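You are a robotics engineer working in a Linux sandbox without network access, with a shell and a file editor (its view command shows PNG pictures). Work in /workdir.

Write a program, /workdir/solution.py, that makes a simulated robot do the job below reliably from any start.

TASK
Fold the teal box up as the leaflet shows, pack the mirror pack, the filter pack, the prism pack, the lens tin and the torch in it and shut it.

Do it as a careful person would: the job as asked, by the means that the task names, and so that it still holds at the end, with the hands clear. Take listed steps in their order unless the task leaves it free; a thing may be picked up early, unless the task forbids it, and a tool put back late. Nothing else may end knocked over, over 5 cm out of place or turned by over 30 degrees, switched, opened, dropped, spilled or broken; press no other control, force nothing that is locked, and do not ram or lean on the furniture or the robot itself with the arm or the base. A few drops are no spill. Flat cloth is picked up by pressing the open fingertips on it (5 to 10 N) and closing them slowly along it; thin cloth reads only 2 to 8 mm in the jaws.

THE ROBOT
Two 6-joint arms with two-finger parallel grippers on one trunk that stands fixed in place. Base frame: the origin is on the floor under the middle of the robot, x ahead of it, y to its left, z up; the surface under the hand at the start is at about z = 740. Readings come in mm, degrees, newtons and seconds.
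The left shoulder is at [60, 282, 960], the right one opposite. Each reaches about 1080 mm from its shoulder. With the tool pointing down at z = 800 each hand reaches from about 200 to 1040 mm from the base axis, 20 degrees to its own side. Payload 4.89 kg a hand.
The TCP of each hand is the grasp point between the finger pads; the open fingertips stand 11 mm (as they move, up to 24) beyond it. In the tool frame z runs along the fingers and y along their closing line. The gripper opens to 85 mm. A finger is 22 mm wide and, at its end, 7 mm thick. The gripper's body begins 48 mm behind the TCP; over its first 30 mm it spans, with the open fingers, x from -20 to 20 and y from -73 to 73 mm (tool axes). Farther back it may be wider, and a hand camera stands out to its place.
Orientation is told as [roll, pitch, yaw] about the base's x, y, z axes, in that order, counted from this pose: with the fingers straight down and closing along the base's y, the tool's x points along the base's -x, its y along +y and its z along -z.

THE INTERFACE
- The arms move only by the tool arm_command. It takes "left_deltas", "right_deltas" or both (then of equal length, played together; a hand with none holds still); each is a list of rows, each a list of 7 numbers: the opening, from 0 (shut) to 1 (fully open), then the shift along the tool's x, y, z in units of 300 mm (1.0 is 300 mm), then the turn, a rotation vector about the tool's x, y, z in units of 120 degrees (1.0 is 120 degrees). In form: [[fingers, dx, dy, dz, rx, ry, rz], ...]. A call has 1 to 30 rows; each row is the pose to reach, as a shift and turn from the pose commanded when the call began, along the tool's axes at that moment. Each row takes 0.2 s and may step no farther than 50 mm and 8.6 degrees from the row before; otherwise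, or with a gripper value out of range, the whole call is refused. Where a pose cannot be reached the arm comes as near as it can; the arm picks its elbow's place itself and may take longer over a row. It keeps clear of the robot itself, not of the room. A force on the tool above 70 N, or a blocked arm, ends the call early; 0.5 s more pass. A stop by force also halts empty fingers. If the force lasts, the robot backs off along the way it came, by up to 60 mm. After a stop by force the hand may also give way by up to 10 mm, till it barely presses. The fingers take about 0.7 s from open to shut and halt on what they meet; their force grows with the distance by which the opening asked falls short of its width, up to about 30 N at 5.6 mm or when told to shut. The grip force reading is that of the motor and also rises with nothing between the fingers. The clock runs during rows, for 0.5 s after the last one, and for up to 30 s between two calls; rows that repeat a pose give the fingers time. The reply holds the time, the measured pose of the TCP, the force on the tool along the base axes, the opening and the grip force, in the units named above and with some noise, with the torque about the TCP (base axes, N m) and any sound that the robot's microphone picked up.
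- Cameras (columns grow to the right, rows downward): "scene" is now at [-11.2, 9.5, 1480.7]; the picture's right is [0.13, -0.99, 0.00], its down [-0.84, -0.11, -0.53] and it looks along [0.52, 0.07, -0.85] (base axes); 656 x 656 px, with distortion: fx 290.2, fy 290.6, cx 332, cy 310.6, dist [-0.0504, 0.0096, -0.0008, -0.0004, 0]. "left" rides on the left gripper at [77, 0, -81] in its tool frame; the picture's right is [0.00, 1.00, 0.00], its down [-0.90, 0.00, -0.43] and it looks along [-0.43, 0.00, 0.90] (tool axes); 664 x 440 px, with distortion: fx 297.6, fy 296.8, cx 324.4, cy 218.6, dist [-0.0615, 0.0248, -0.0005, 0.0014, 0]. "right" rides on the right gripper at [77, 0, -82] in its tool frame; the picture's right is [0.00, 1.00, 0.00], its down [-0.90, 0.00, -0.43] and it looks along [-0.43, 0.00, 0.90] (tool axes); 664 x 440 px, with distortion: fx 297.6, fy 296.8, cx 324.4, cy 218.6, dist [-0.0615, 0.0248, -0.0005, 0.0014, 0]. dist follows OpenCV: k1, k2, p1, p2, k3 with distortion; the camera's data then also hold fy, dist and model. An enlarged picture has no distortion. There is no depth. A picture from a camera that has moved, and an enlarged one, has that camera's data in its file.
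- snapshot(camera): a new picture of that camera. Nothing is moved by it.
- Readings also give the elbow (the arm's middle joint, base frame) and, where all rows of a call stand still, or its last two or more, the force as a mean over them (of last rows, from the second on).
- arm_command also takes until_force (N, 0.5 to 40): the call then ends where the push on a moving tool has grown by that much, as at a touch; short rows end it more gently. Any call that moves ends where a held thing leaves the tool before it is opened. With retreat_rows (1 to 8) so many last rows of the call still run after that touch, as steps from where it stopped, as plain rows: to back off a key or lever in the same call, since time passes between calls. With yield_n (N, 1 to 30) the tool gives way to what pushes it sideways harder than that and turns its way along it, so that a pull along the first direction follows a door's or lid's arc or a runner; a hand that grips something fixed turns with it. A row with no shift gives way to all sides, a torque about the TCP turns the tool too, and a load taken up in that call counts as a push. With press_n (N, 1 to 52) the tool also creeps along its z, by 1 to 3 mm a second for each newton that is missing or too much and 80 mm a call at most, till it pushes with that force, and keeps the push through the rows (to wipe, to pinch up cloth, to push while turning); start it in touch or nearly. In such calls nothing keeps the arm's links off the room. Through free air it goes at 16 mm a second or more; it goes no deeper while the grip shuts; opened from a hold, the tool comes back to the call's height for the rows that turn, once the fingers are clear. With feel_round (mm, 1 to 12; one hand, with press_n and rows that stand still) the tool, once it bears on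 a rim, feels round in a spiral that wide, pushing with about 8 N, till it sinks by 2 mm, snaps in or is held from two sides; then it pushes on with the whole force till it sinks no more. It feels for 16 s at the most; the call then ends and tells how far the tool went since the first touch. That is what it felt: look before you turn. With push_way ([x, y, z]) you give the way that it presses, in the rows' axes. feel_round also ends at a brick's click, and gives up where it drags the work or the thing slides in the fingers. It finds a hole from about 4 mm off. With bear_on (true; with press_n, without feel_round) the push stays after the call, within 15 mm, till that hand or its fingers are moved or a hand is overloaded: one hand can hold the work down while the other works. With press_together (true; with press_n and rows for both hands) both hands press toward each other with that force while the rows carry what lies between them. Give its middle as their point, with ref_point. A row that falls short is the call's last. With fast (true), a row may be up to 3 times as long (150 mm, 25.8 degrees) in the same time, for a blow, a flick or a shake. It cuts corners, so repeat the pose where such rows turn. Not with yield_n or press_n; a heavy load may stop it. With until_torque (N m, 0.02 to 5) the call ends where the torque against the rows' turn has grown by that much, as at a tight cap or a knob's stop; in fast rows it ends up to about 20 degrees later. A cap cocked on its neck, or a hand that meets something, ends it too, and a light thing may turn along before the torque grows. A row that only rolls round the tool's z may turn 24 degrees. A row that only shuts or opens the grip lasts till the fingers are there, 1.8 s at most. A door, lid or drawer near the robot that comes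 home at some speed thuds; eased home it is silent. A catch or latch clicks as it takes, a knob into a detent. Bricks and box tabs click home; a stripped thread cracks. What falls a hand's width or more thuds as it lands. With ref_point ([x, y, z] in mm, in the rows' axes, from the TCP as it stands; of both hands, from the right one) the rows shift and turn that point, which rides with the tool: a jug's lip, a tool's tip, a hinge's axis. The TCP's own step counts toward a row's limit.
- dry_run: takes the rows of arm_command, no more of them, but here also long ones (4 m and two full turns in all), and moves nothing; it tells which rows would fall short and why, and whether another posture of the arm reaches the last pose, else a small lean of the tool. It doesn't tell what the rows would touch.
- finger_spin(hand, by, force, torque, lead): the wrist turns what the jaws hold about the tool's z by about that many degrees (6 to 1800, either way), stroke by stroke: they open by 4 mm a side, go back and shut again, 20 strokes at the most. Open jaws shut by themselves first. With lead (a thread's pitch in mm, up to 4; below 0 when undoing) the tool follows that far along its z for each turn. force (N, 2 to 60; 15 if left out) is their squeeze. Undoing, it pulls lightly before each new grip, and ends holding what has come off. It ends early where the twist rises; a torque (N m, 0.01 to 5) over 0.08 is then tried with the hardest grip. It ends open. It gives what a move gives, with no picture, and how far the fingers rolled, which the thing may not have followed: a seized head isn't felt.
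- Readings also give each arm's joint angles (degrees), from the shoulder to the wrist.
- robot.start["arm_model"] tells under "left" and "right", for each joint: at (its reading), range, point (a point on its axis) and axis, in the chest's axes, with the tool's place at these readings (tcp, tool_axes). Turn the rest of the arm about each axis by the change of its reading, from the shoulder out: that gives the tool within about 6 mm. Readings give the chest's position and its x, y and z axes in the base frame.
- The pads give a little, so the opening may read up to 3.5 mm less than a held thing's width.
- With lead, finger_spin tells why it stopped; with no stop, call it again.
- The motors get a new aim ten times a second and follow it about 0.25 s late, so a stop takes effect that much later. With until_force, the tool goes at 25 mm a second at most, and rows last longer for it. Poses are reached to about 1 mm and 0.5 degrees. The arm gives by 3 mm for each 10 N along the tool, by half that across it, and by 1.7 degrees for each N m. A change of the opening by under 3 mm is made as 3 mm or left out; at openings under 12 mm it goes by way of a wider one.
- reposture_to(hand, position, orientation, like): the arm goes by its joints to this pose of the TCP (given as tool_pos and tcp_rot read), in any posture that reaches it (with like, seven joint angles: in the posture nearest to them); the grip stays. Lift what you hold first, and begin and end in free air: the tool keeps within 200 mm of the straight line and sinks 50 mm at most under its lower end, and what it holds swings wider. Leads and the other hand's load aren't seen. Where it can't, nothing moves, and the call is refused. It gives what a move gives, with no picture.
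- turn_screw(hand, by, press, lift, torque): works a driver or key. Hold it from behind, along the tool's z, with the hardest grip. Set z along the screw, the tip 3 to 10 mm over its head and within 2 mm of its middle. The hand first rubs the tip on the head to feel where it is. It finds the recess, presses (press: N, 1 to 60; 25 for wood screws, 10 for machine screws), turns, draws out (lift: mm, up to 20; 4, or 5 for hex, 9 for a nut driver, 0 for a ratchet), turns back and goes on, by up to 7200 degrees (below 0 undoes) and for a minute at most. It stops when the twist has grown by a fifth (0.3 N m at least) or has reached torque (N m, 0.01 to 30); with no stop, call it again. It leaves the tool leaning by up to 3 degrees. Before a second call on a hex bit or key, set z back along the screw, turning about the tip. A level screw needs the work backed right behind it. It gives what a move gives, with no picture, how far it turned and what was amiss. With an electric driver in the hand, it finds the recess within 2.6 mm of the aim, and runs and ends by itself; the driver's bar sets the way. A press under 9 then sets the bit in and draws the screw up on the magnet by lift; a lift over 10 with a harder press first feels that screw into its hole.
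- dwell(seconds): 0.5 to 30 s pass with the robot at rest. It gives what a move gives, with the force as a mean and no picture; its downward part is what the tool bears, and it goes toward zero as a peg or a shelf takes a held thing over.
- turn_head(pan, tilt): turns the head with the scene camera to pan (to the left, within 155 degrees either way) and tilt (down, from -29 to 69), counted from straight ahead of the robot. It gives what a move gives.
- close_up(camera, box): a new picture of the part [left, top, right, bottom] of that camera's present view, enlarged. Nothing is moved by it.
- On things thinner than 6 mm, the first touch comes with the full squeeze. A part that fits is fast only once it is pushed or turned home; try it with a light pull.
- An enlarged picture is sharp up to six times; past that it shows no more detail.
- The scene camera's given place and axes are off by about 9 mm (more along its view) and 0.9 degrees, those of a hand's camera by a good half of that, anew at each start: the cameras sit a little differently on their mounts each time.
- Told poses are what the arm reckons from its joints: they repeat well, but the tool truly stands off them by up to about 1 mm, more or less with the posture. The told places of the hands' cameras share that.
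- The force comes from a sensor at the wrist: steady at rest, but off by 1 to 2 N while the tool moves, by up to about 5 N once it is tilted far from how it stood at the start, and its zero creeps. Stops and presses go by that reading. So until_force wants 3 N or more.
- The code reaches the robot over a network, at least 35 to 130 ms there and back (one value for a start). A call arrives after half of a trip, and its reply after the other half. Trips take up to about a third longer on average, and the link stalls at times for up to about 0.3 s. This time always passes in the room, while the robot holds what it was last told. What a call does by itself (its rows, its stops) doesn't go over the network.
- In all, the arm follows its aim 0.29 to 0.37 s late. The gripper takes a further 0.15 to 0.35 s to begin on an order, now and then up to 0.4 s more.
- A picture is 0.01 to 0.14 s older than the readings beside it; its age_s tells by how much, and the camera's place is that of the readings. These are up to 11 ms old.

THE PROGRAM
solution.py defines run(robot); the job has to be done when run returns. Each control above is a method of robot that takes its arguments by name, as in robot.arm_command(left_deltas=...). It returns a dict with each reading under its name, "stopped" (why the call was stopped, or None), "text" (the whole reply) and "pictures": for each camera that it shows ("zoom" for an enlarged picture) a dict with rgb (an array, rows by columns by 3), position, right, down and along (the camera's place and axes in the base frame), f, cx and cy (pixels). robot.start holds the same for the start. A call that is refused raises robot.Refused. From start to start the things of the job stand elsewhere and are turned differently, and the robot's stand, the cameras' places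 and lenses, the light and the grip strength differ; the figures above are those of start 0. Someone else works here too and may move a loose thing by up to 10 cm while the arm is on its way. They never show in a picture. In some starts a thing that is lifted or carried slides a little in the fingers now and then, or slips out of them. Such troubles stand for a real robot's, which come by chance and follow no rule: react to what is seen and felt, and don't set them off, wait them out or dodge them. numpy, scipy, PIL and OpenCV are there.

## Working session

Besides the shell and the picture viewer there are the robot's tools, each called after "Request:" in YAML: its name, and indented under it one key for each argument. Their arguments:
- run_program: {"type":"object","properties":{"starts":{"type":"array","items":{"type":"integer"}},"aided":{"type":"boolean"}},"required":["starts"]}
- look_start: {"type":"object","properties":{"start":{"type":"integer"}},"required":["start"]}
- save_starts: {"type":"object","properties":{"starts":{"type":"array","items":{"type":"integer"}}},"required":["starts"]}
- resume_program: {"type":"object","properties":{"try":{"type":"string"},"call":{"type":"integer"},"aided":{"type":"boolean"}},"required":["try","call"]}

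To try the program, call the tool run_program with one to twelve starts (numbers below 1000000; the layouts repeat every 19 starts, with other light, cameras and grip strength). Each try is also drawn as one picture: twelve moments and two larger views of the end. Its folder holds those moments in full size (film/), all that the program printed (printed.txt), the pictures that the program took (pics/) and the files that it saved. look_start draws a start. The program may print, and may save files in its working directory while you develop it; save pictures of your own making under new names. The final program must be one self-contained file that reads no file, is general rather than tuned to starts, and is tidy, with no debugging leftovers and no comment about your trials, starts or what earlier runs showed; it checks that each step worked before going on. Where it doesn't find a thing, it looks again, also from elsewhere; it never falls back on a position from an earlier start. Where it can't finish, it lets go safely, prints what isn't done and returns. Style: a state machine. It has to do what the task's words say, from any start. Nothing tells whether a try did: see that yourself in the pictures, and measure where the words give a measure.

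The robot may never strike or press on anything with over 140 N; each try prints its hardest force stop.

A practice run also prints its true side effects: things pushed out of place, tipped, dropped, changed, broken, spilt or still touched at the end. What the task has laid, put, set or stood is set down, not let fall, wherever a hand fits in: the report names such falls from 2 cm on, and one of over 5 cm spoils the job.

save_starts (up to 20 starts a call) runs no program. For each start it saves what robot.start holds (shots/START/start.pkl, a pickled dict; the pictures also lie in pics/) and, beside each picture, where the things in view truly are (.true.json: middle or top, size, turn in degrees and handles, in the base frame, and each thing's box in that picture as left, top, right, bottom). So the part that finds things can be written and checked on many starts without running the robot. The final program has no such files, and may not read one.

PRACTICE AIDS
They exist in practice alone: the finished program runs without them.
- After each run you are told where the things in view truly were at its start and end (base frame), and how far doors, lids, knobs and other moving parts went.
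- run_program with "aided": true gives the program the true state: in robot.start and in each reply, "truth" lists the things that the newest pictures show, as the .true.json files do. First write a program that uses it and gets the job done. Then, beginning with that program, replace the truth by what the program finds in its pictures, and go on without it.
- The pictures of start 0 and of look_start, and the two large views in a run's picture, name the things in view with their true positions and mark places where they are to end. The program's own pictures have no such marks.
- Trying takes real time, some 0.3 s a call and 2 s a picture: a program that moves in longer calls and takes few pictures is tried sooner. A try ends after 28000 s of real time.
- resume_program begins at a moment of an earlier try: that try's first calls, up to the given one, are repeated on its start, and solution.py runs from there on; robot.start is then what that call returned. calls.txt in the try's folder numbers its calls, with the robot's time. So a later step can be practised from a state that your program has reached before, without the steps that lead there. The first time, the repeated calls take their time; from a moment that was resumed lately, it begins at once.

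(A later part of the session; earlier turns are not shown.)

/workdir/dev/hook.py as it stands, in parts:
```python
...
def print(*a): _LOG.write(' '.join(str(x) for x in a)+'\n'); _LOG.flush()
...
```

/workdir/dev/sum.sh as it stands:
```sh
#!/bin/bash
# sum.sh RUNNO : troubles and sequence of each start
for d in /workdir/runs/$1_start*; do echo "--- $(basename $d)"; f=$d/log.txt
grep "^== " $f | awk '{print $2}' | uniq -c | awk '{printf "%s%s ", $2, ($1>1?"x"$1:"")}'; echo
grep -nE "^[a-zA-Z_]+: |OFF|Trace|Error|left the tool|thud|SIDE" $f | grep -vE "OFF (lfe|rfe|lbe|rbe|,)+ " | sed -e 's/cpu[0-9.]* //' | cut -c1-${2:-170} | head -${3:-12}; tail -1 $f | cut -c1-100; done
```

```bash
cd /workdir && dev/sum.sh 046 150 8 | grep -v "the h\?e\?l\?d\? \?$" | grep -v "INSPECT\|SIDE\|stopped in row\|packed and shut" | sed -e 's/find_blank raise_first_side slide_box raise_second_side//; s/slide_box lift_lid raise_back_wall fold_wingx2 fold_flap/../' | cut -c1-200; awk '/^== guide_wings_in/{f=1} f' runs/046_start40/log.txt | grep -v "GOOD" | cut -c1-190 | head -62
```

```text
--- 046_start39
 fold_earsx2 raise_front_wall roll_front_wall .. pack_goodx5 guide_wings_in tuck_flap parkx2 
--- 046_start40
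 fold_earsx2 raise_front_wall roll_front_wall .. pack_goodx5 guide_wings_in tuck_flapx4 parkx2 
Not done: tucking the flap in and shutting the lid.
--- 046_start41
 fold_earsx2 raise_front_wall roll_front_wall .. pack_goodx5 guide_wings_in tuck_flap parkx2 
--- 046_start43
 slide_box fold_earsx2 raise_front_wall roll_front_wall .. pack_goodx5 guide_wings_in tuck_flap parkx2 
--- 046_start44
 fold_earsx2 raise_front_wall roll_front_wall slide_boxx2 lift_lid raise_back_wall fold_wingx2 fold_flap pack_goodx5 guide_wings_in tuck_flap parkx2 
--- 046_start48
 fold_earsx2 raise_front_wall roll_front_wall .. pack_goodx7 guide_wings_in tuck_flap parkx2 
368:pack_good: the filter pack is not in the fingers
--- 046_start49
 fold_earsx2 raise_front_wall roll_front_wall .. pack_goodx5 guide_wings_in tuck_flap parkx2 
--- 046_start52
 fold_earsx2 raise_front_wall roll_front_wall .. pack_goodx7 guide_wings_in tuck_flap parkx2 
339:pack_good: the fingers don't get round the mirror pack
--- 046_start54
 fold_earsx2 raise_front_wall roll_front_wall slide_box roll_front_wall .. pack_goodx5 guide_wings_in tuck_flap parkx2 
213:    #215 529s l 36.0,30.9,6.5 F -7.8,-2.4,35.0 g0/31 | R -76.6,-10.1,36.9 F -1.2,-0.1,3.1 g35/0 | fw=86 wt=90 iw=29 @517,288 !! stops so far: 1, t
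--- 046_start56
 fold_earsx2 raise_front_wall roll_front_wall .. pack_goodx7 guide_wings_in tuck_flap parkx2 
400:pack_good: the prism pack is not in the fingers
== guide_wings_in  #465 1075s
    #466 1079s L 195.3,154.2,102.4 F 1.7,1.4,-1.4 g46/0 | bw=32 lid=26 lw=70 rw=70 @445,294
    #467 1081s L 196.3,83.5,102.8 F 1.9,1.6,-2.4 g46/0 | bw=32 lid=26 lw=70 rw=70 @445,294
    #468 1084s L 78.1,80.1,156.7 F 1.3,1.3,-1.5 g46/1 | bw=65 lid=36 lw=70 rw=70 @445,294
    #469 1086s R -13.8,-354.8,199.0 F -0.3,0.1,-0.1 g85/0 | bw=65 lid=36 lw=70 rw=70 @445,294
    #470 1089s R 86.9,-129.9,155.3 F -0.1,-0.5,1.4 g46/0 | bw=65 lid=37 lw=70 rw=70 @445,294
    #471 1091s R 77.2,-79.1,155.7 F 0.2,-1.2,1.3 g46/0 | bw=65 lid=38 lw=70 rw=70 @445,295
    #472 1092s L 70.6,65.9,155.5 F 1.4,3.5,-2.8 g47/1 | R 68.6,-64.3,154.1 F 0.7,-3.4,1.9 g47/2 | bw=66 lid=40 lw=94 rw=86 @444,297
    #473 1094s L 42.6,64.7,147.6 F 2.1,2.4,-2.2 g46/1 | R 40.9,-63.7,146.3 F 0.5,-2.1,1.6 g47/0 | bw=74 lid=42 lw=91 rw=87 @443,296
    #474 1096s L 20.7,63.0,135.5 F 2.3,3.0,-1.9 g47/1 | R 18.9,-62.3,134.1 F 0.2,-3.0,0.7 g47/1 | bw=80 lid=47 lw=91 rw=88 @442,296
    #475 1097s L 5.2,63.0,122.9 F 2.2,2.5,-1.5 g46/0 | R 3.2,-61.5,122.3 F -0.2,-2.4,2.0 g46/1 | bw=84 lid=50 lw=90 rw=90 @443,296
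    #476 1099s L -5.7,63.0,111.4 F 1.6,2.6,-2.0 g46/1 | R -7.1,-62.0,110.9 F 0.1,-2.4,2.7 g47/0 | lid=54 lw=89 rw=89 @443,295
    #477 1100s L -13.8,62.7,97.9 F 1.4,2.1,-2.3 g46/1 | R -15.8,-62.0,97.7 F 0.4,-1.6,2.3 g47/1 | lid=59 lw=90 rw=89 @443,295
    #478 1102s L -18.8,62.4,86.6 F 2.4,3.1,-1.2 g46/1 | R -21.0,-62.0,86.5 F 0.6,-2.0,1.2 g46/1 | lid=64 lw=90 rw=90 @442,295
    #479 1103s L -21.4,65.4,78.6 F 1.4,1.5,-1.6 g46/0 | R -23.4,-65.2,77.8 F 1.1,-0.0,1.5 g46/1 | lid=68 lw=88 rw=87 @442,295
    #480 1105s L -7.8,94.1,117.1 F 1.2,0.9,-1.8 g46/0 | R -8.9,-93.8,116.1 F 0.1,-0.3,0.7 g46/0 | lid=58 lw=87 rw=87 @442,295
    #481 1106s R -9.0,-94.0,129.9 F -0.3,-0.7,0.2 g46/0 | lid=58 lw=87 rw=87 @442,295
    #482 1109s l -7.8,93.8,116.9 F 2.4,1.6,-1.3 g46/0 | R -13.7,-354.3,189.2 F -0.1,0.2,0.1 g85/0 | bw=86 lid=58 lw=87 @442,295
    #483 1111s L -7.8,94.6,255.8 F 1.1,1.2,-2.2 g46/0 | lid=58 lw=87 rw=87 @442,295
    #484 1115s L 1.1,25.8,255.9 F 0.4,1.8,-0.5 g85/0 | lid=58 lw=87 rw=87 @442,295
    #486 1119s L 23.3,0.8,255.3 F -0.4,1.2,-0.6 g85/0 | bw=86 lid=58 lw=87 rw=87 @442,295
  INSPECT #487 1119s cpu0.2 x=442.7(+0.7) y=295.3(+0.3) heading=1.0(+0.0) bw=85.9(+0.1) lid=57.8(-0.4) lw=88.0(+0.7) rw=88.0(+0.8) agree 86.5,93.5  ['filt', 'lens', 'mirr', 'pris', 'torc'] 
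== tuck_flap  #487 1119s
    #488 1122s L 125.9,-8.3,99.0 F 0.2,1.1,-1.2 g85/0 | bw=86 lid=58 flap=72 @442,295
    #489 1123s L 121.4,-8.6,25.3 F 1.2,1.1,-1.2 g85/0 | bw=86 lid=58 @442,295
    #490 1125s L 103.5,-9.2,24.9 F 1.8,1.6,-1.4 g85/0 | bw=86 lid=58 flap=72 @442,295
    #491 1127s l 103.5,-9.0,24.8 F 2.0,1.7,-1.8 g85/0 | R -37.7,-54.5,189.5 F 0.1,-1.1,0.4 g48/0 | bw=86 lid=58 flap=72 @442,295
    #492 1129s R -41.2,-28.9,152.7 F -0.0,-1.0,0.3 g48/0 | bw=86 lid=58 flap=72 @442,295
    #493 1132s R -62.2,-28.8,101.7 F 0.4,-1.2,1.3 g48/0 | bw=89 lid=69 flap=74 @442,295
    #494 1133s R -56.1,-28.5,98.3 F -1.1,-1.1,1.2 g48/0 | bw=88 lid=71 flap=82 @444,295
    #495 1134s l 103.7,-9.2,24.8 F 2.8,2.2,-1.1 g85/0 | R -51.2,-28.4,96.7 F -1.9,-0.6,1.1 g49/1 | bw=87 lid=72 flap=86 @446,295
    #496 1136s R -55.9,-28.5,81.6 F 0.2,-0.5,1.0 g49/0 | bw=88 flap=87 @446,295
    #497 1138s R -57.3,-28.7,74.6 F 0.9,-0.8,7.6 g49/4 | bw=89 flap=88 @447,295
    #498 1139s R -57.1,-28.5,73.1 F 0.2,-2.2,16.7 g50/7 | bw=89 flap=90 @447,295
    #499 1141s R -62.9,-28.2,73.4 F 7.0,-0.3,12.6 g49/7 | bw=90 flap=91 @443,295
    #500 1142s l 103.5,-9.2,24.8 F 1.6,2.2,-1.5 g85/0 | R -82.0,-54.1,98.3 F 0.5,-1.0,0.0 g38/0 | bw=90 flap=72 @436,289 !! stopped in row 3 (right hand): the held thing left the tool; the c
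    #501 1143s l 103.5,-9.2,24.8 F 2.0,1.9,-1.5 g85/0 | R -80.7,-54.5,98.8 F -0.2,-0.9,-0.1 g48/0 | bw=89 flap=72 @436,289
    #502 1145s R -80.7,-54.2,110.1 F 0.5,-0.7,-0.6 g48/0 | bw=89 lid=75 flap=72 @436,289
    #503 1147s R -65.1,0.0,99.0 F -0.1,-0.8,-0.1 g0/31 | bw=89 lid=75 flap=72 @436,289
    #504 1150s l 103.4,-9.2,24.9 F 1.8,2.2,-1.2 g85/0 | R -64.1,0.1,58.4 F 0.2,-1.3,7.6 g0/29 | bw=89 lid=90 flap=11 @436,289
    #505 1152s l 103.4,-9.3,24.9 F 1.7,2.2,-1.4 g85/0 | r -64.4,0.2,57.8 F -0.1,-1.5,6.8 g0/29 | bw=89 lid=90 flap=7 @436,289
    #506 1154s R -64.9,-0.0,110.6 F -0.6,-0.5,-0.7 g0/31 | bw=88 lid=89 flap=30 @436,289
    #507 1155s L 116.5,-10.4,28.2 F 0.4,1.1,-1.2 g85/0 | bw=88 lid=89 flap=30 @436,289
    #508 1157s R -65.0,-0.2,130.1 F -0.6,-0.6,-0.4 g0/32 | bw=88 lid=89 flap=30 @436,289
    #509 1160s R -9.4,-355.3,190.4 F -0.0,-0.1,0.4 g85/0 | bw=88 lid=89 @436,289
    #510 1162s L 115.7,-9.9,240.3 F 1.0,1.5,-1.6 g85/0 | bw=88 lid=89 @436,289
    #511 1166s L 0.1,24.1,239.9 F 1.3,1.4,-0.8 g85/0 | bw=88 lid=89 flap=30 @436,289
    #513 1170s L 22.0,0.2,239.9 F 0.2,0.9,-0.4 g85/0 | bw=88 lid=89 flap=30 @436,289
  INSPECT #514 1170s cpu0.2 x=436.0(+0.0) y=289.6(+0.6) heading=2.2(+0.2) bw=87.7(-0.4) lid=88.0(-1.0) flap=34.4(+4.8) agree 86.9,85.3 OFF flap ['filt', 'lens', 'mirr', 'pris', 'torc'] 
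== tuck_flap  #514 1170s
    #515 1172s L 124.4,-10.1,98.0 F 0.1,1.2,-1.0 g85/0 | bw=88 lid=89 @436,289
    #516 1173s L 119.0,-10.1,23.9 F 0.7,0.8,-0.8 g85/0 | bw=88 lid=89 @436,289
    #517 1175s L 98.8,-10.7,23.8 F 0.9,1.8,-1.6 g85/0 | bw=88 lid=89 @436,289
    #518 1178s R -65.1,0.1,98.9 F 0.1,-1.1,0.0 g0/32 | bw=88 lid=89 flap=30 @436,289
    #519 1181s R -64.7,0.0,57.2 F -0.1,-1.5,5.8 g0/29 | bw=87 lid=92 flap=2 @436,289
    #520 1184s r -64.8,0.1,56.9 F -0.1,-1.5,5.6 g0/29 | bw=87 lid=92 flap=0 @436,289
    #521 1185s R -65.0,-0.1,110.2 F 0.2,-0.9,-0.8 g0/32 | bw=87 lid=90 flap=22 @436,289
    #522 1187s L 116.3,-10.2,28.1 F 0.2,1.9,-1.6 g85/0 | bw=87 lid=89 flap=22 @436,289
    #523 1189s R -64.8,-0.2,130.1 F 0.3,-0.4,-0.4 g0/32 | bw=87 lid=89 flap=22 @436,289
    #524 1191s R -9.1,-350.3,190.4 F 0.0,0.0,0.4 g85/0 | bw=87 lid=89 @436,289
    #525 1194s L 115.7,-10.0,240.0 F 1.1,1.3,-1.5 g85/0 | bw=87 lid=89 @436,289
    #526 1197s L 0.5,24.4,239.9 F 0.6,0.8,-0.8 g85/0 | lid=89 flap=22 @436,289
```

```bash
cd /workdir && python3 - <<'E'
import glob,re
for d in sorted(glob.glob('runs/04[456]_*')):
    L=open(d+'/log.txt').read().split('\n'); i=[k for k,l in enumerate(L) if l.startswith('== tuck_flap')][0]
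    ins=[l for l in L[:i] if 'INSPECT' in l][-1]
    o=d[5:]+' '+' '.join(re.findall(r'(?:x|bw|lid)=[\d.]+\([-+\d.]+\)',ins))+' |'
    for l in L[i+5:i+13]:
        m=re.search(r'R ([-\d.]+),[-\d.]+,([-\d.]+) F ([-\d.]+),[-\d.]+,([-\d.]+)',l); f=re.search(r'flap=(\d+)',l); x=re.search(r'@(\d+)',l)
        if m: o+=f" {f[1] if f else '?'}@{x[1][1:]}"+(f"[{float(m[4]):.0f}N]" if abs(float(m[4]))>5 else '')
    print(o)
E
sed -n '/^def corner_pose/,/^def back_stop_pose/p' dev/final/50_poses.py | head -5; awk '/^== tuck_flap/{f=1} f' runs/046_start39/log.txt | grep -v "GOOD" | cut -c1-150 | sed -n 4,19p
```

```text
044_start1 x=440.4(-0.6) bw=86.4(-1.5) lid=61.4(+1.1) | 72@41 77@41 85@42 98@42 97@42 96@43 96@43 94@43
044_start11 x=440.9(-0.1) bw=86.5(-0.5) lid=58.4(+0.1) | 72@41 78@41 86@42 97@42 97@42 97@42 98@42 95@37
044_start16 x=441.0(+0.0) bw=86.0(-0.5) lid=59.7(-0.0) | 71@41 75@41 84@43 95@43 96@43 95@43 95@43 92@42
044_start2 x=439.0(-1.0) bw=88.0(-2.0) lid=65.8(+1.4) | 73@40 76@40 88@41 101@41 100@40 100@41 100@41 96@40
044_start3 x=449.7(+6.7) bw=96.1(+7.6) lid=57.9(-8.3) | 72@43 88@43 93@47 103@47 103@47 102@47 102@47 95@44
044_start5 x=441.5(+0.5) bw=86.3(-0.2) lid=59.3(-0.1) | 72@41 75@41 82@44 93@44 93@44 93@44 93@44[6N] 94@43
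045_start19 x=442.7(-1.3) bw=85.5(-0.9) lid=59.3(+0.6) | 72@44 73@44 81@46 91@46 91@46 95@47 95@47 96@45
045_start23 x=442.1(-2.9) bw=87.2(-2.9) lid=68.2(+2.4) | 73@45 77@45 89@45 102@45 102@45 100@45 100@45 96@44
045_start25 x=442.6(+0.6) bw=90.5(+0.4) lid=64.5(-0.5) | 74@42 78@42 88@43 101@43 100@43 99@43 99@43 95@41
045_start26 x=441.1(-0.9) bw=87.6(-2.4) lid=67.0(+2.0) | 73@42 78@42 86@43 98@43 98@43 99@44 98@44 95@42
045_start27 x=442.0(-1.0) bw=85.0(-1.2) lid=59.9(+0.5) | 72@43 74@43 83@44 95@44 94@44 94@44 94@45[6N] 93@43
045_start28 x=439.1(-0.9) bw=84.8(+0.1) lid=56.3(-0.2) | 72@37 78@38 86@39 98@39 99@39 98@39 99@39 94@35
045_start31 x=441.3(-0.7) bw=84.2(-0.7) lid=56.9(+0.2) | 72@42 76@42 81@44 92@45 94@45 94@45 94@45 95@44
045_start32 x=441.8(-1.2) bw=86.0(-1.7) lid=60.9(+1.2) | 73@43 75@43 84@44 96@44 96@44 95@44 95@44[6N] 95@43
045_start33 x=444.6(+0.6) bw=86.3(-0.0) lid=58.5(-0.6) | 72@44 76@44 86@44 98@45 98@45 97@45 98@45 91@41
045_start34 x=440.0(-2.0) bw=83.8(-2.7) lid=62.7(+2.2) | 70@42 72@42 80@43 89@43 90@43 93@44 93@44 94@42
045_start36 x=440.9(-1.1) bw=83.7(-2.2) lid=64.0(+1.6) | 72@42 73@42 80@43 90@44 90@44 92@44 92@44 92@43
046_start39 x=441.8(-1.2) bw=85.5(-2.0) lid=61.7(+1.4) | 72@43 74@43 81@45 90@46 91@46 98@47 94@47[6N] 95@45
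046_start40 x=442.7(+0.7) bw=85.9(+0.1) lid=57.8(-0.4) | 72@42 74@42 82@44 86@46 87@46 88@47[8N] 90@47[17N] 91@43[13N]
046_start41 x=441.5(-1.5) bw=87.3(-2.7) lid=67.7(+2.2) | 73@43 74@43 87@43 98@43 99@43 98@43 99@44 95@42
046_start43 x=442.9(-0.1) bw=86.3(-1.1) lid=60.3(+0.8) | 72@43 76@43 83@45 94@45 94@45 94@46 94@46 94@44
046_start44 x=440.2(-0.8) bw=85.0(-0.3) lid=56.8(-0.2) | 74@41 76@41 83@43 93@43 94@43 95@43 94@43[5N] 95@42
046_start48 x=442.0(-1.0) bw=88.1(-1.5) lid=65.6(+1.2) | 72@43 78@43 84@45 96@45 96@45 96@45 95@45[6N] 94@44
046_start49 x=440.6(-2.4) bw=85.9(-2.7) lid=70.0(+2.1) | 71@41 78@41 92@41 102@41 102@41 102@41 102@41 94@38
046_start52 x=443.3(+0.3) bw=87.8(-1.0) lid=67.4(+0.7) | 72@43 78@43 91@43 103@43 102@43 102@43 102@44 95@39
046_start54 x=441.0(-2.0) bw=85.9(-2.8) lid=69.5(+2.0) | 71@43 74@43 82@44 95@44 95@44 94@44 94@44[6N] 93@43
046_start56 x=440.9(-0.1) bw=88.9(-1.1) lid=65.6(+0.8) | 72@41 78@41 89@41 103@41 102@42 101@42 102@42 95@40
def corner_pose(crease, out, inward, up, angle, depth, slant):
    """One fingertip on the lid's outside and one on that of a tab, which hangs on a crease at an angle."""
    c, s = cos_sin(angle)
    reach = depth * c + s * CARD / 2
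    c, s = cos_sin(35)
    #485 1156s L 103.4,-8.6,22.6 F 0.1,-1.5,0.7 g85/0 | bw=88 lid=60 @443,293
    #486 1159s R -44.5,-54.7,180.1 F 2.0,1.1,0.5 g48/0 | bw=88 lid=60 flap=72 @443,293
    #487 1160s R -45.4,-28.8,144.0 F 1.9,0.7,0.9 g48/0 | bw=88 lid=60 flap=72 @443,293
    #488 1163s R -61.2,-28.5,101.2 F 1.1,0.9,2.5 g48/1 | bw=89 lid=69 flap=74 @443,293
    #489 1164s R -55.2,-28.5,98.3 F 0.2,0.4,2.3 g49/1 | bw=87 lid=71 flap=81 @445,293
    #490 1166s R -49.6,-28.6,95.9 F -0.6,2.2,1.8 g48/1 | bw=86 lid=72 flap=90 @446,293
    #491 1167s R -54.5,-28.7,81.5 F 1.2,0.9,2.2 g49/0 | bw=88 flap=91 @446,293
    #492 1170s R -56.5,-28.4,70.9 F 1.4,0.9,1.5 g43/0 | bw=89 lid=80 flap=98 @447,293
    #493 1171s R -56.4,-28.6,66.2 F 2.2,2.1,6.2 g48/0 | bw=89 flap=94 @447,293
    #494 1172s R -64.8,-29.0,65.6 F 3.8,1.4,3.2 g48/1 | bw=90 flap=95 @445,293
    #495 1174s R -80.9,-54.4,98.5 F 1.6,1.1,0.2 g48/0 | bw=90 lid=81 flap=95 @445,293
    #496 1175s R -81.0,-54.5,109.8 F 1.4,1.0,0.3 g48/0 | bw=90 lid=81 flap=95 @445,293
    #497 1178s R -65.0,0.3,98.9 F 1.3,1.2,0.9 g0/30 | bw=90 lid=81 flap=95 @445,293
    #498 1181s R -64.9,0.3,54.6 F 0.7,0.9,2.6 g0/30 | bw=89 lid=91 flap=89 @445,293
    #499 1183s bw=89 lid=91 flap=88 @445,293
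    #500 1185s R -64.9,0.2,109.9 F 0.9,0.6,0.1 g0/30 | bw=89 lid=91 flap=88 @445,293
```

```bash
cd /workdir && for d in runs/04[456]_*; do awk '/^== tuck_flap/{f++} f==1' $d/log.txt | grep -A3 "R -6[45]\.[0-9],-\?[0-9.]*,9[89]" | head -1 | grep -o "bw=[0-9]* lid=[0-9]*" | tr '\n' ';'; done; echo; awk '/^== raise_front_wall/{f=1} /^== lift_lid/{exit} f' runs/046_start54/log.txt | cut -c1-175 | sed -n 22,72p
```

```text
bw=89 lid=81;bw=86 lid=83;bw=88 lid=82;bw=90 lid=80;bw=86 lid=83;bw=89 lid=82;bw=90 lid=80;bw=90 lid=80;bw=90 lid=80;bw=90 lid=80;bw=88 lid=82;bw=87 lid=83;bw=90 lid=81;bw=90 lid=81;bw=87 lid=83;bw=87 lid=83;bw=90 lid=81;bw=89 lid=75;bw=90 lid=80;bw=89 lid=81;bw=90 lid=81;bw=88 lid=82;bw=88 lid=81;bw=88 lid=82;bw=90 lid=80;
    #166 433s L 35.9,30.4,228.5 F -1.1,0.6,-1.6 g0/32 | wt=51 iw=1 @519,288
    #167 436s L 116.0,24.3,240.3 F -0.8,0.3,-0.3 g85/0 |  @519,288
    #169 439s L -6.5,-1.0,239.7 F 0.0,0.4,-0.3 g85/0 | wt=51 iw=1 @519,288
  INSPECT #170 439s cpu0.3 x=517.7(-1.3) y=288.1(+0.1) heading=0.6(-0.4) fw=39.1(+1.4) wt=33.9(-17.4) iw=19.6(+18.6) agree 81.7,75.6 OFF wt,iw  
== roll_front_wall  #170 439s
    #171 444s L 34.9,29.6,67.4 F -1.7,0.4,-0.4 g0/33 | fw=38 iw=1 @519,288
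    #172 447s R -131.7,-29.9,170.1 F -0.4,0.1,0.7 g85/0 | fw=38 wt=51 iw=1 @519,288
    #173 451s L 35.3,30.0,7.2 F -0.6,0.0,0.9 g0/32 | fw=38 wt=51 iw=1 @519,288 !! stopped in row 17 (left hand): the force on the tool changed by as much as was asked; the com
    #174 452s L 35.5,29.8,6.4 F -8.6,-2.5,34.3 g0/30 | fw=38 iw=1 @519,288
  CONFIRM #175 452s cpu0.1 x=517.7(-1.3) y=288.1(+0.1) heading=0.6(-0.4) agree 52.5   
    #176 454s l 35.6,29.9,6.4 F -8.6,-2.9,34.9 g0/31 | R -185.9,-10.5,69.2 F -0.0,-0.3,0.1 g60/0 | fw=38 wt=51 iw=1 @519,288
    #177 457s l 35.7,29.9,6.4 F -8.1,-2.4,34.4 g0/31 | R -93.1,-10.8,67.4 F -0.8,-0.7,0.5 g55/0 | fw=75 wt=75 iw=4 @519,288
    #178 459s l 35.9,30.0,6.4 F -7.6,-2.5,34.5 g0/31 | R -82.0,-10.3,53.3 F -0.9,-0.7,3.3 g50/0 | fw=78 wt=86 iw=9 @519,288
    #179 460s l 35.9,30.0,6.4 F -7.1,-2.1,34.0 g0/31 | R -78.0,-10.4,45.8 F -2.5,-3.0,10.4 g45/3 | fw=76 wt=93 iw=14 @519,288
    #180 462s l 35.9,30.0,6.4 F -5.1,-1.6,34.7 g0/31 | R -79.9,-10.3,46.1 F -6.7,-7.4,29.4 g37/7 | fw=79 wt=91 iw=17 @519,289
    #181 464s l 36.0,30.0,6.4 F -4.2,-1.5,33.9 g0/31 | R -80.6,-9.9,46.0 F -9.3,-9.8,52.3 g35/14 | fw=79 wt=90 iw=19 @519,289
    #182 466s l 36.2,30.3,6.4 F -3.8,-0.8,33.3 g0/31 | R -82.1,-9.8,46.3 F -9.7,-14.4,67.1 g32/16 | fw=80 wt=89 iw=20 @520,289
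    #183 466s l 36.7,31.0,7.2 F -1.8,-1.2,4.1 g0/31 | R -80.6,-9.3,48.4 F -0.9,-0.2,8.3 g22/4 | fw=86 wt=91 iw=13 @520,289 !! stops so far: 1, the hardest at 77 N / stopped in
roll_front_wall: stopped in row 2 (right hand): the force on the tool passed its limit at 77 N (the readings are from after the stop); the commanded pose is now the measured o
    #184 468s L 43.4,48.5,46.3 F -1.2,0.4,-1.6 g0/33 | r -80.2,-9.3,48.6 F -0.5,-2.4,7.8 g22/4 | fw=86 wt=89 iw=13 @520,289 !! stops so far: 1, the hardest at 77 N
    #185 470s R -79.8,-9.1,89.9 F -0.1,0.4,-0.5 g28/0 | fw=47 wt=54 iw=8 @531,289 !! stops so far: 1, the hardest at 77 N
    #186 471s R -79.8,-9.0,129.8 F 0.4,0.1,-0.5 g28/0 | fw=47 wt=54 iw=8 @531,289 !! stops so far: 1, the hardest at 77 N
    #187 475s R -81.5,-349.2,190.5 F -0.3,-0.2,0.3 g85/0 | fw=47 wt=54 iw=8 @531,289 !! stops so far: 1, the hardest at 77 N
    #188 477s L 43.9,49.2,239.2 F -1.5,0.1,-1.3 g0/33 | wt=54 iw=8 @531,289 !! stops so far: 1, the hardest at 77 N
    #189 479s L 128.7,25.1,239.6 F -0.6,0.3,-0.4 g85/0 | iw=8 @531,289 !! stops so far: 1, the hardest at 77 N
    #191 483s L 18.5,0.6,239.7 F -0.2,-0.2,0.2 g85/0 | wt=54 iw=8 @531,289 !! stops so far: 1, the hardest at 77 N
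  INSPECT #192 483s cpu0.6 x=530.1(-0.9) y=289.1(+0.1) heading=0.8(-0.2) fw=48.3(+1.2) wt=51.9(-2.2) iw=9.1(+1.3) agree 83.8,79.7   
== slide_box ((515.0, 288.0),) #192 483s
    #193 485s L 40.3,89.9,77.5 F -0.7,0.3,0.2 g32/0 |  @531,289 !! stops so far: 1, the hardest at 77 N
  CONFIRM #194 485s cpu0.1 x=530.1(-0.9) y=289.1(+0.1) heading=0.8(-0.2) agree 69.7   
    #195 486s L 40.2,90.1,57.8 F -0.7,0.2,-0.2 g32/0 |  @531,289 !! stops so far: 1, the hardest at 77 N
    #196 489s L 40.0,89.8,17.8 F -0.9,-0.1,0.1 g32/0 |  @531,289 !! stops so far: 1, the hardest at 77 N
    #197 490s L 40.3,87.6,17.9 F -0.9,-0.1,-0.4 g3/36 |  @531,290 !! stops so far: 1, the hardest at 77 N
    #198 493s L 40.3,87.0,17.9 F -0.2,0.2,2.9 g3/36 |  @516,288 !! stops so far: 1, the hardest at 77 N
    #199 495s L 40.2,86.9,17.9 F -0.3,0.0,0.2 g32/0 |  @516,288 !! stops so far: 1, the hardest at 77 N
    #200 497s R -75.5,-350.1,190.6 F -0.3,0.2,0.2 g85/0 |  @516,288 !! stops so far: 1, the hardest at 77 N
    #201 499s L 40.6,87.8,239.5 F -0.4,-0.2,-0.8 g32/0 |  @516,288 !! stops so far: 1, the hardest at 77 N
    #202 503s L 116.1,26.0,239.4 F -0.9,-0.2,-0.2 g85/0 |  @516,288 !! stops so far: 1, the hardest at 77 N
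    #204 506s L -7.3,1.0,240.0 F -0.7,0.3,-0.1 g85/0 |  @516,288 !! stops so far: 1, the hardest at 77 N
  INSPECT #205 506s cpu0.2 x=514.7(-1.3) y=288.0(-0.0) heading=0.2(+0.2) agree 80.4,77.5   
== roll_front_wall  #205 506s
    #206 511s L 34.8,30.4,67.3 F -1.1,0.3,-0.7 g0/33 | fw=47 wt=54 iw=8 @516,288 !! stops so far: 1, the hardest at 77 N
    #207 514s R -131.4,-29.8,170.3 F -0.4,-0.1,1.1 g85/0 | fw=47 wt=54 iw=8 @516,288 !! stops so far: 1, the hardest at 77 N
    #208 518s L 35.4,30.8,7.3 F -1.3,-0.1,0.8 g0/31 | fw=47 wt=54 iw=8 @516,288 !! stops so far: 1, the hardest at 77 N / stopped in row 17 (left hand): the force on the tool 
    #209 519s L 35.4,30.7,6.5 F -8.6,-2.4,31.3 g0/31 | fw=47 wt=54 iw=8 @516,288 !! stops so far: 1, the hardest at 77 N
  CONFIRM #210 519s cpu0.1 x=514.7(-1.3) y=288.0(-0.0) heading=0.2(+0.2) agree 68.2   
    #211 521s l 35.5,30.7,6.5 F -8.7,-3.0,34.8 g0/31 | R -163.2,-10.7,71.4 F 0.4,-0.2,0.3 g60/0 | fw=47 wt=54 iw=8 @516,288 !! stops so far: 1, the hardest at 77 N
    #212 524s l 35.8,30.8,6.5 F -8.2,-2.8,34.8 g0/31 | R -92.0,-10.1,67.3 F -0.1,-0.3,0.7 g55/0 | fw=75 wt=70 iw=10 @517,288 !! stops so far: 1, the hardest at 77 N
    #213 526s l 35.8,30.8,6.5 F -8.0,-2.4,34.7 g0/31 | R -81.1,-10.3,52.6 F -0.1,-0.8,2.7 g50/0 | fw=78 wt=82 iw=14 @517,288 !! stops so far: 1, the hardest at 77 N
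    #214 528s l 35.9,30.9,6.5 F -7.7,-2.5,34.3 g0/31 | R -78.3,-10.1,44.3 F -4.1,-2.1,7.5 g45/3 | fw=77 wt=89 iw=20 @517,288 !! stops so far: 1, the hardest at 77 N
    #215 529s l 36.0,30.9,6.5 F -7.8,-2.4,35.0 g0/31 | R -76.6,-10.1,36.9 F -1.2,-0.1,3.1 g35/0 | fw=86 wt=90 iw=29 @517,288 !! stops so far: 1, the hardest at 77 N / stopped 
```

```bash
cd /workdir && python3 - <<'E'
import glob,re
for d in sorted(glob.glob('runs/04[456]_*')):
    L=open(d+'/log.txt').read().split('\n'); i=[k for k,l in enumerate(L) if l.startswith('== roll_front')][0]
    ins=[l for l in L[:i] if 'INSPECT' in l][-1]
    o=d[5:].ljust(12)+re.findall(r'x=[\d.]+(\([-+\d.]+\))',ins)[0]
    j=[k for k in range(i,i+12) if 'CONFIRM' in L[k]][0]
    for l in L[j+1:j+7]:
        m=re.search(r'R ([-\d.]+),[-\d.]+,([-\d.]+) F ([-\d.]+),[-\d.]+,([-\d.]+)',l); a=[(re.search(k+r'=(\d+)',l) or '??')[1] for k in ('fw','wt','iw')]
        o+=f" | w{float(m[2]):.0f} {'/'.join(a)} {float(m[4]):.0f}N"
    print(o)
E
awk '/^== raise_front_wall/{f=1} /^== roll_front/{exit} f' runs/046_start54/log.txt | cut -c1-140 | sed -n 12,20p
```

```text
044_start1  (-0.0) | w74 52/30/18 1N | w68 91/38/22 0N | w54 91/52/32 2N | w44 91/52/51 6N | w34 91/65/58 5N | w21 89/82/58 3N
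044_start11 (+0.0) | w73 52/29/20 0N | w67 91/38/24 1N | w53 91/50/35 4N | w42 91/52/52 6N | w32 90/70/55 4N | w21 90/85/56 4N
044_start16 (-0.0) | w77 52/34/15 0N | w68 88/44/18 1N | w54 91/58/25 3N | w44 91/69/31 4N | w34 88/90/31 3N | w23 89/97/40 5N
044_start2  (-0.9) | w74 52/30/18 1N | w68 90/38/22 2N | w53 91/53/32 4N | w44 91/53/50 6N | w34 91/71/52 5N | w21 88/90/50 4N
044_start3  (-1.9) | w69 39/48/7 0N | w67 76/69/10 1N | w53 79/80/15 4N | w43 79/90/18 7N | w35 88/97/22 4N | w34 88/98/23 6N
044_start5  (-0.3) | w74 52/31/17 0N | w68 90/39/20 1N | w54 91/54/30 3N | w43 91/56/47 6N | w34 90/77/48 5N | w21 89/94/46 4N
045_start19 (-1.8) | w73 52/31/17 -0N | w67 89/40/21 2N | w53 91/55/30 3N | w44 91/59/44 5N | w34 90/81/44 4N | w21 88/97/44 4N
045_start23 (-2.2) | w75 51/40/8 1N | w66 89/50/10 1N | w53 91/66/16 3N | w42 91/80/22 6N | w34 90/98/22 6N | w22 90/98/40 6N
045_start25 (-0.0) | w74 51/43/4 0N | w66 90/55/6 1N | w52 91/72/11 3N | w42 91/88/13 3N | w34 91/98/20 7N | w26 90/98/35 -3N
045_start26 (+0.9) | w74 52/32/16 1N | w67 90/42/20 2N | w53 91/56/28 4N | w44 91/59/43 7N | w34 91/80/42 5N | w22 90/96/41 5N
045_start27 (-1.8) | w75 52/41/8 0N | w67 88/52/10 2N | w53 91/68/15 3N | w42 91/82/19 5N | w34 88/98/23 6N | w22 89/98/42 5N
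045_start28 (-1.1) | w72 52/30/17 0N | w67 91/40/21 0N | w53 91/54/30 4N | w43 91/55/48 6N | w33 90/75/49 4N | w20 90/93/47 4N
045_start31 (-0.6) | w77 52/30/18 0N | w69 89/39/22 0N | w54 91/52/32 4N | w44 91/54/48 6N | w35 90/73/50 4N | w23 88/90/50 3N
045_start32 (+0.5) | w74 52/30/18 1N | w67 90/39/22 1N | w53 91/53/33 4N | w43 91/55/50 6N | w34 91/72/53 5N | w20 89/91/51 4N
045_start33 (+0.2) | w74 52/32/15 0N | w66 91/42/19 1N | w52 91/57/27 4N | w42 91/67/36 6N | w33 91/89/34 5N | w21 91/98/40 6N
045_start34 (-0.1) | w72 52/31/17 1N | w67 91/40/20 1N | w52 91/56/30 3N | w42 91/59/47 6N | w32 90/80/44 4N | w19 89/97/44 4N
045_start36 (+0.2) | w75 52/32/16 0N | w68 90/42/19 2N | w53 91/57/27 3N | w43 91/57/46 6N | w34 91/75/48 5N | w20 89/91/44 3N
046_start39 (-0.2) | w73 52/30/18 0N | w67 91/38/22 2N | w53 91/54/32 4N | w42 91/56/49 7N | w33 91/74/51 5N | w20 89/92/49 4N
046_start40 (+0.2) | w69 38/47/4 0N | w70 77/68/7 0N | w56 79/79/12 3N | w46 79/92/14 7N | w37 90/97/16 4N | w34 90/98/22 7N
046_start41 (-0.2) | w73 52/33/15 0N | w67 90/42/18 1N | w53 91/58/26 2N | w43 91/62/40 6N | w33 91/85/38 5N | w21 90/97/41 4N
046_start43 (-0.2) | w75 52/28/18 0N | w68 91/38/22 1N | w53 91/53/32 3N | w43 91/53/51 6N | w34 91/66/58 5N | w20 89/84/58 4N
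046_start44 (-0.3) | w74 52/33/15 1N | w68 90/42/19 2N | w54 91/57/27 3N | w44 91/58/43 7N | w34 91/77/44 5N | w22 90/95/43 4N
046_start48 (-1.7) | w74 52/31/17 1N | w67 91/40/21 2N | w53 91/54/30 4N | w42 91/59/47 6N | w34 91/77/48 5N | w20 89/95/45 4N
046_start49 (-1.4) | w74 52/29/17 0N | w68 90/39/20 1N | w54 91/53/30 3N | w44 91/53/48 7N | w35 91/72/51 4N | w21 90/92/48 3N
046_start52 (+1.7) | w75 52/32/17 0N | w69 88/41/22 1N | w54 91/54/30 3N | w44 91/58/44 6N | w35 90/75/45 6N | w24 91/91/45 1N
046_start54 (-1.3) | w69 38/51/1 0N | w67 75/75/4 0N | w53 78/86/9 3N | w46 76/93/14 10N | w46 79/91/17 29N | w46 79/90/19 52N
046_start56 (+0.0) | w74 52/37/11 1N | w68 89/48/14 1N | w54 91/64/21 3N | w43 91/75/28 5N | w34 90/94/27 4N | w22 89/98/42 4N
    #156 395s l 35.6,29.7,6.7 F -5.0,-1.7,30.6 g0/31 | R -207.3,-0.9,-10.6 F -6.5,-1.7,0.2 g85/0 | fw=2 wt=1 iw=1 @518,288
    #157 397s l 35.9,29.8,6.7 F -4.4,-1.9,30.4 g0/31 | R -206.9,-0.2,-10.5 F -6.2,2.2,0.2 g85/0 | fw=2 wt=1 iw=1 @518,288
    #158 399s l 36.0,29.8,6.7 F -4.3,-1.4,30.1 g0/31 | R -203.4,-0.3,-13.3 F -3.7,-1.2,1.2 g85/0 | fw=2 wt=1 iw=1 @519,288
    #159 404s l 36.4,30.1,6.5 F -3.3,-1.7,30.2 g0/31 | R -161.0,-0.0,61.8 F -4.5,0.0,2.3 g85/0 | fw=29 wt=30 iw=14 @519,288
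    #160 407s l 36.5,30.1,6.5 F -3.6,-1.2,30.3 g0/30 | R -104.7,0.4,75.9 F -2.2,1.5,2.6 g85/1 | fw=56 wt=48 iw=14 @519,288
    #161 410s l 36.6,30.1,6.5 F -3.5,-1.4,30.2 g0/31 | R -58.9,0.1,38.0 F -1.6,0.0,2.6 g85/0 | fw=76 wt=90 iw=13 @519,288
    #162 421s l 36.7,30.2,6.5 F -3.1,-1.2,30.1 g0/31 | fw=76 wt=92 iw=11 @519,288
    #163 425s l 36.7,30.2,6.5 F -3.1,-0.9,30.1 g0/30 | R -168.3,-0.4,106.5 F 0.1,0.1,0.3 g85/0 | fw=38 wt=51 iw=1 @519,288
    #164 427s l 36.7,30.2,6.5 F -2.9,-1.0,30.2 g0/30 | R -167.6,-0.8,129.7 F -0.1,-0.1,-0.4 g85/0 | fw=38 wt=51 iw=1 @519,288
```

```bash
cd /workdir && ls && ls dev dev/final && wc -l dev/final/* && cat dev/final/00_head.py dev/final/10_model.py
```

```text
__pycache__
dev
pics
runs
shots
solution.py
start0
dev:
build.py
e1.py
e10.py
e11.py
e12.py
e13.py
e14.py
e15.py
e16.py
e17.py
e18.py
e19.py
e2.py
e20.py
e3.py
e4.py
e5.py
e6.py
e7.py
e8.py
e9.py
ed.py
final
hook.py
ik.py
lib0.py
lib1.py
lib2.py
log.sh
mk.sh
mock.py
mont.py
rec.py
rect.py
sum.sh
t_agree.py
tail.py
tinset.py
truth.py
vis.py

dev/final:
00_head.py
10_model.py
20_vision.py
30_goods.py
40_arms.py
50_poses.py
60_job.py
   63 dev/final/00_head.py
  119 dev/final/10_model.py
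  197 dev/final/20_vision.py
   99 dev/final/30_goods.py
  178 dev/final/40_arms.py
  118 dev/final/50_poses.py
  674 dev/final/60_job.py
 1448 total
"""Fold the teal mailer box as its leaflet shows, pack the five goods in it and shut it.

Lengths are in mm, angles in degrees and forces in N.  The box frame has its origin on the
table under the middle of the box's floor: u points to the lid, v to the left and w up.
A hand's pose is that of the end of its shut fingertips.
"""
import itertools
import re
from collections import Counter, namedtuple
from enum import Enum

import cv2
import numpy as np
from scipy.optimize import least_squares
from scipy.spatial.transform import Rotation

TABLE = 740.0
HANDS = ("left", "right")
SIGN = {"left": 1, "right": -1}
OTHER = {"left": "right", "right": "left"}
X, Y, Z = np.eye(3)


# ---------------------------------------------------------------------------- geometry

def vec(*numbers):
    return np.array(numbers, float)


def unit(v):
    return v / np.linalg.norm(v)


def cos_sin(angle):
    return np.cos(np.radians(angle)), np.sin(np.radians(angle))


def wrap(angle, period=360.0):
    return (angle + period / 2) % period - period / 2


def turn(axis, angle):
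    """The rotation by an angle about a unit axis."""
    c, s = cos_sin(angle)
    x, y, z = axis
    return c * np.eye(3) + s * np.array([[0, -z, y], [z, 0, -x], [-y, x, 0]]) + (1 - c) * np.outer(axis, axis)


def rotation_vector(matrix):
    return np.degrees(Rotation.from_matrix(matrix).as_rotvec())


def rotation(vector):
    return Rotation.from_rotvec(np.radians(vector)).as_matrix()


def axes_from(x, z):
    """Tool axes with the fingers along z and the camera's side as near to x as can be."""
    z = unit(z)
    x = unit(x - z * (x @ z))
    return np.column_stack([x, np.cross(z, x), z])


# ---------------------------------------------------------------------------- the box

CARD = 2.8
HALF_LENGTH, HALF_WIDTH = 91.5, 86.5
WALL = 48.1
EAR_HINGE = 88.0
LID_HINGE = HALF_LENGTH + WALL
LID_LENGTH = 172.9
FLAP_HINGE = LID_HINGE + LID_LENGTH
WING_HINGE = 82.0
FRONT_EDGE, FLAP_EDGE = 195.3, 353.5

# A panel of the flat blank: the panel it hangs on, the way from the crease to the free edge,
# its outline (ending on the crease) and the outline's edges that are creases, not cuts.
Panel = namedtuple("Panel", "parent out outline creases")


def blank_panels():
    def across(half):
        return half + [(u, -v) for u, v in reversed(half)]

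    panels = {
        "floor": Panel(None, None, across([(-HALF_LENGTH, HALF_WIDTH), (HALF_LENGTH, HALF_WIDTH)]), (0, 1, 2)),
        "front wall": Panel("floor", -X, across([(-HALF_LENGTH, 88), (-139.3, 88)]), (1,)),
        "wall top": Panel("front wall", -X, across([(-139.3, 84), (-146.3, 84)]), (1,)),
        "inner wall": Panel("wall top", -X, across(
            [(-146.3, 84), (-192.5, 80.5), (-192.5, 67), (-FRONT_EDGE, 64), (-FRONT_EDGE, 32), (-192.5, 29)]), ()),
        "back wall": Panel("floor", X, across([(HALF_LENGTH, 88), (LID_HINGE, 88)]), (1,)),
        "lid": Panel("back wall", X, across([(LID_HINGE, WING_HINGE), (FLAP_HINGE, WING_HINGE)]), (0, 1, 2)),
        "flap": Panel("lid", X, across([(FLAP_HINGE, 78), (FLAP_EDGE, 65)]), ()),
    }
    side = [(-EAR_HINGE, HALF_WIDTH), (-EAR_HINGE, 134.8), (EAR_HINGE, 134.8), (EAR_HINGE, HALF_WIDTH)]
    wing = [(146.5, WING_HINGE), (153, 97), (170, 110.5), (193, 121.8), (292, 121.8), (307, WING_HINGE)]
    for name, s in SIGN.items():
        panels[f"{name} side"] = Panel("floor", s * Y, [(u, s * v) for u, v in side], (0, 2))
        panels[f"{name} wing"] = Panel("lid", s * Y, [(u, s * v) for u, v in wing], ())
        for end, e, tip in (("front", -1, 147.5), ("back", 1, 144.5)):
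            ear = [(EAR_HINGE, 90.5), (tip, 90.5), (tip, 122), (tip - 19, 133), (EAR_HINGE, 133)]
            panels[f"{name} {end} ear"] = Panel(f"{name} side", e * X, [(e * u, s * v) for u, v in ear], ())
    return panels


PANELS = blank_panels()
HINGES = [name for name in PANELS if name != "floor"]
PLACE = ["x", "y", "heading"]


def hangs_on(name, hinge):
    return name is not None and (name == hinge or hangs_on(PANELS[name].parent, hinge))


def contains(outline, points):
    """Which of the points lie in an outline."""
    (u0, v0), (u1, v1) = np.array(outline).T, np.roll(outline, -1, 0).T
    u, v = points[:, :1], points[:, 1:2]
    crossed = ((v0 > v) != (v1 > v)) & (u < u0 + (u1 - u0) * (v - v0) / (v1 - v0 + 1e-9))
    return crossed.sum(1) % 2 == 1


def sample_panels(spacing=7.0):
    """Points along all outlines: their panel, place, tangent and outward way, and whether they are on a cut."""
    rows = []
    for index, panel in enumerate(PANELS.values()):
        corners = np.array([(u, v, 0.0) for u, v in panel.outline])
        for k, (a, b) in enumerate(zip(corners, np.roll(corners, -1, 0))):
            tangent = unit(b - a)
            outward = np.cross(tangent, Z)
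            outward *= -1 if contains(panel.outline, ((a + b) / 2 + outward)[None])[0] else 1
            count = max(1, int(np.linalg.norm(b - a) / spacing))
            cut = k not in panel.creases and k < len(corners) - 1
            rows += [(index, a + (b - a) * (i + 0.5) / count, tangent, outward, cut) for i in range(count)]
    return [np.array(column) for column in zip(*rows)]


EDGE_PANEL, EDGE_POINT, EDGE_TANGENT, EDGE_OUTWARD, EDGE_CUT = sample_panels()


class Box(dict):
    """The box's place on the table and the angle of each crease, from flat."""

    def changed(self, values):
        return Box({**self, **values})

    @property
    def origin(self):
        return vec(self["x"], self["y"], TABLE)

    @property
    def axes(self):
        return turn(Z, self["heading"])

    def to_base(self, points):
        return np.asarray(points, float) @ self.axes.T + self.origin

    def to_box(self, points):
        return (np.asarray(points, float) - self.origin) @ self.axes

    def frames(self):
        """For each panel, the rotation and shift that take its flat middle plane to the base frame."""
        frames = {}
        for name, panel in PANELS.items():
            if panel.parent is None:
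                frames[name] = self.axes, self.origin + Z * CARD / 2
                continue
            axes, shift = frames[panel.parent]
            fold = turn(vec(panel.out[1], -panel.out[0], 0), self[name])
            crease = vec(*panel.outline[0], 0)
            frames[name] = axes @ fold, shift + axes @ (crease - fold @ crease)
        return tuple(np.array(part) for part in zip(*frames.values()))

    def outline_points(self):
        axes, shifts = self.frames()
        return each_times(axes[EDGE_PANEL], EDGE_POINT) + shifts[EDGE_PANEL]


def each_times(matrices, vectors):
    return np.einsum("nij,nj->ni", matrices, vectors)
```

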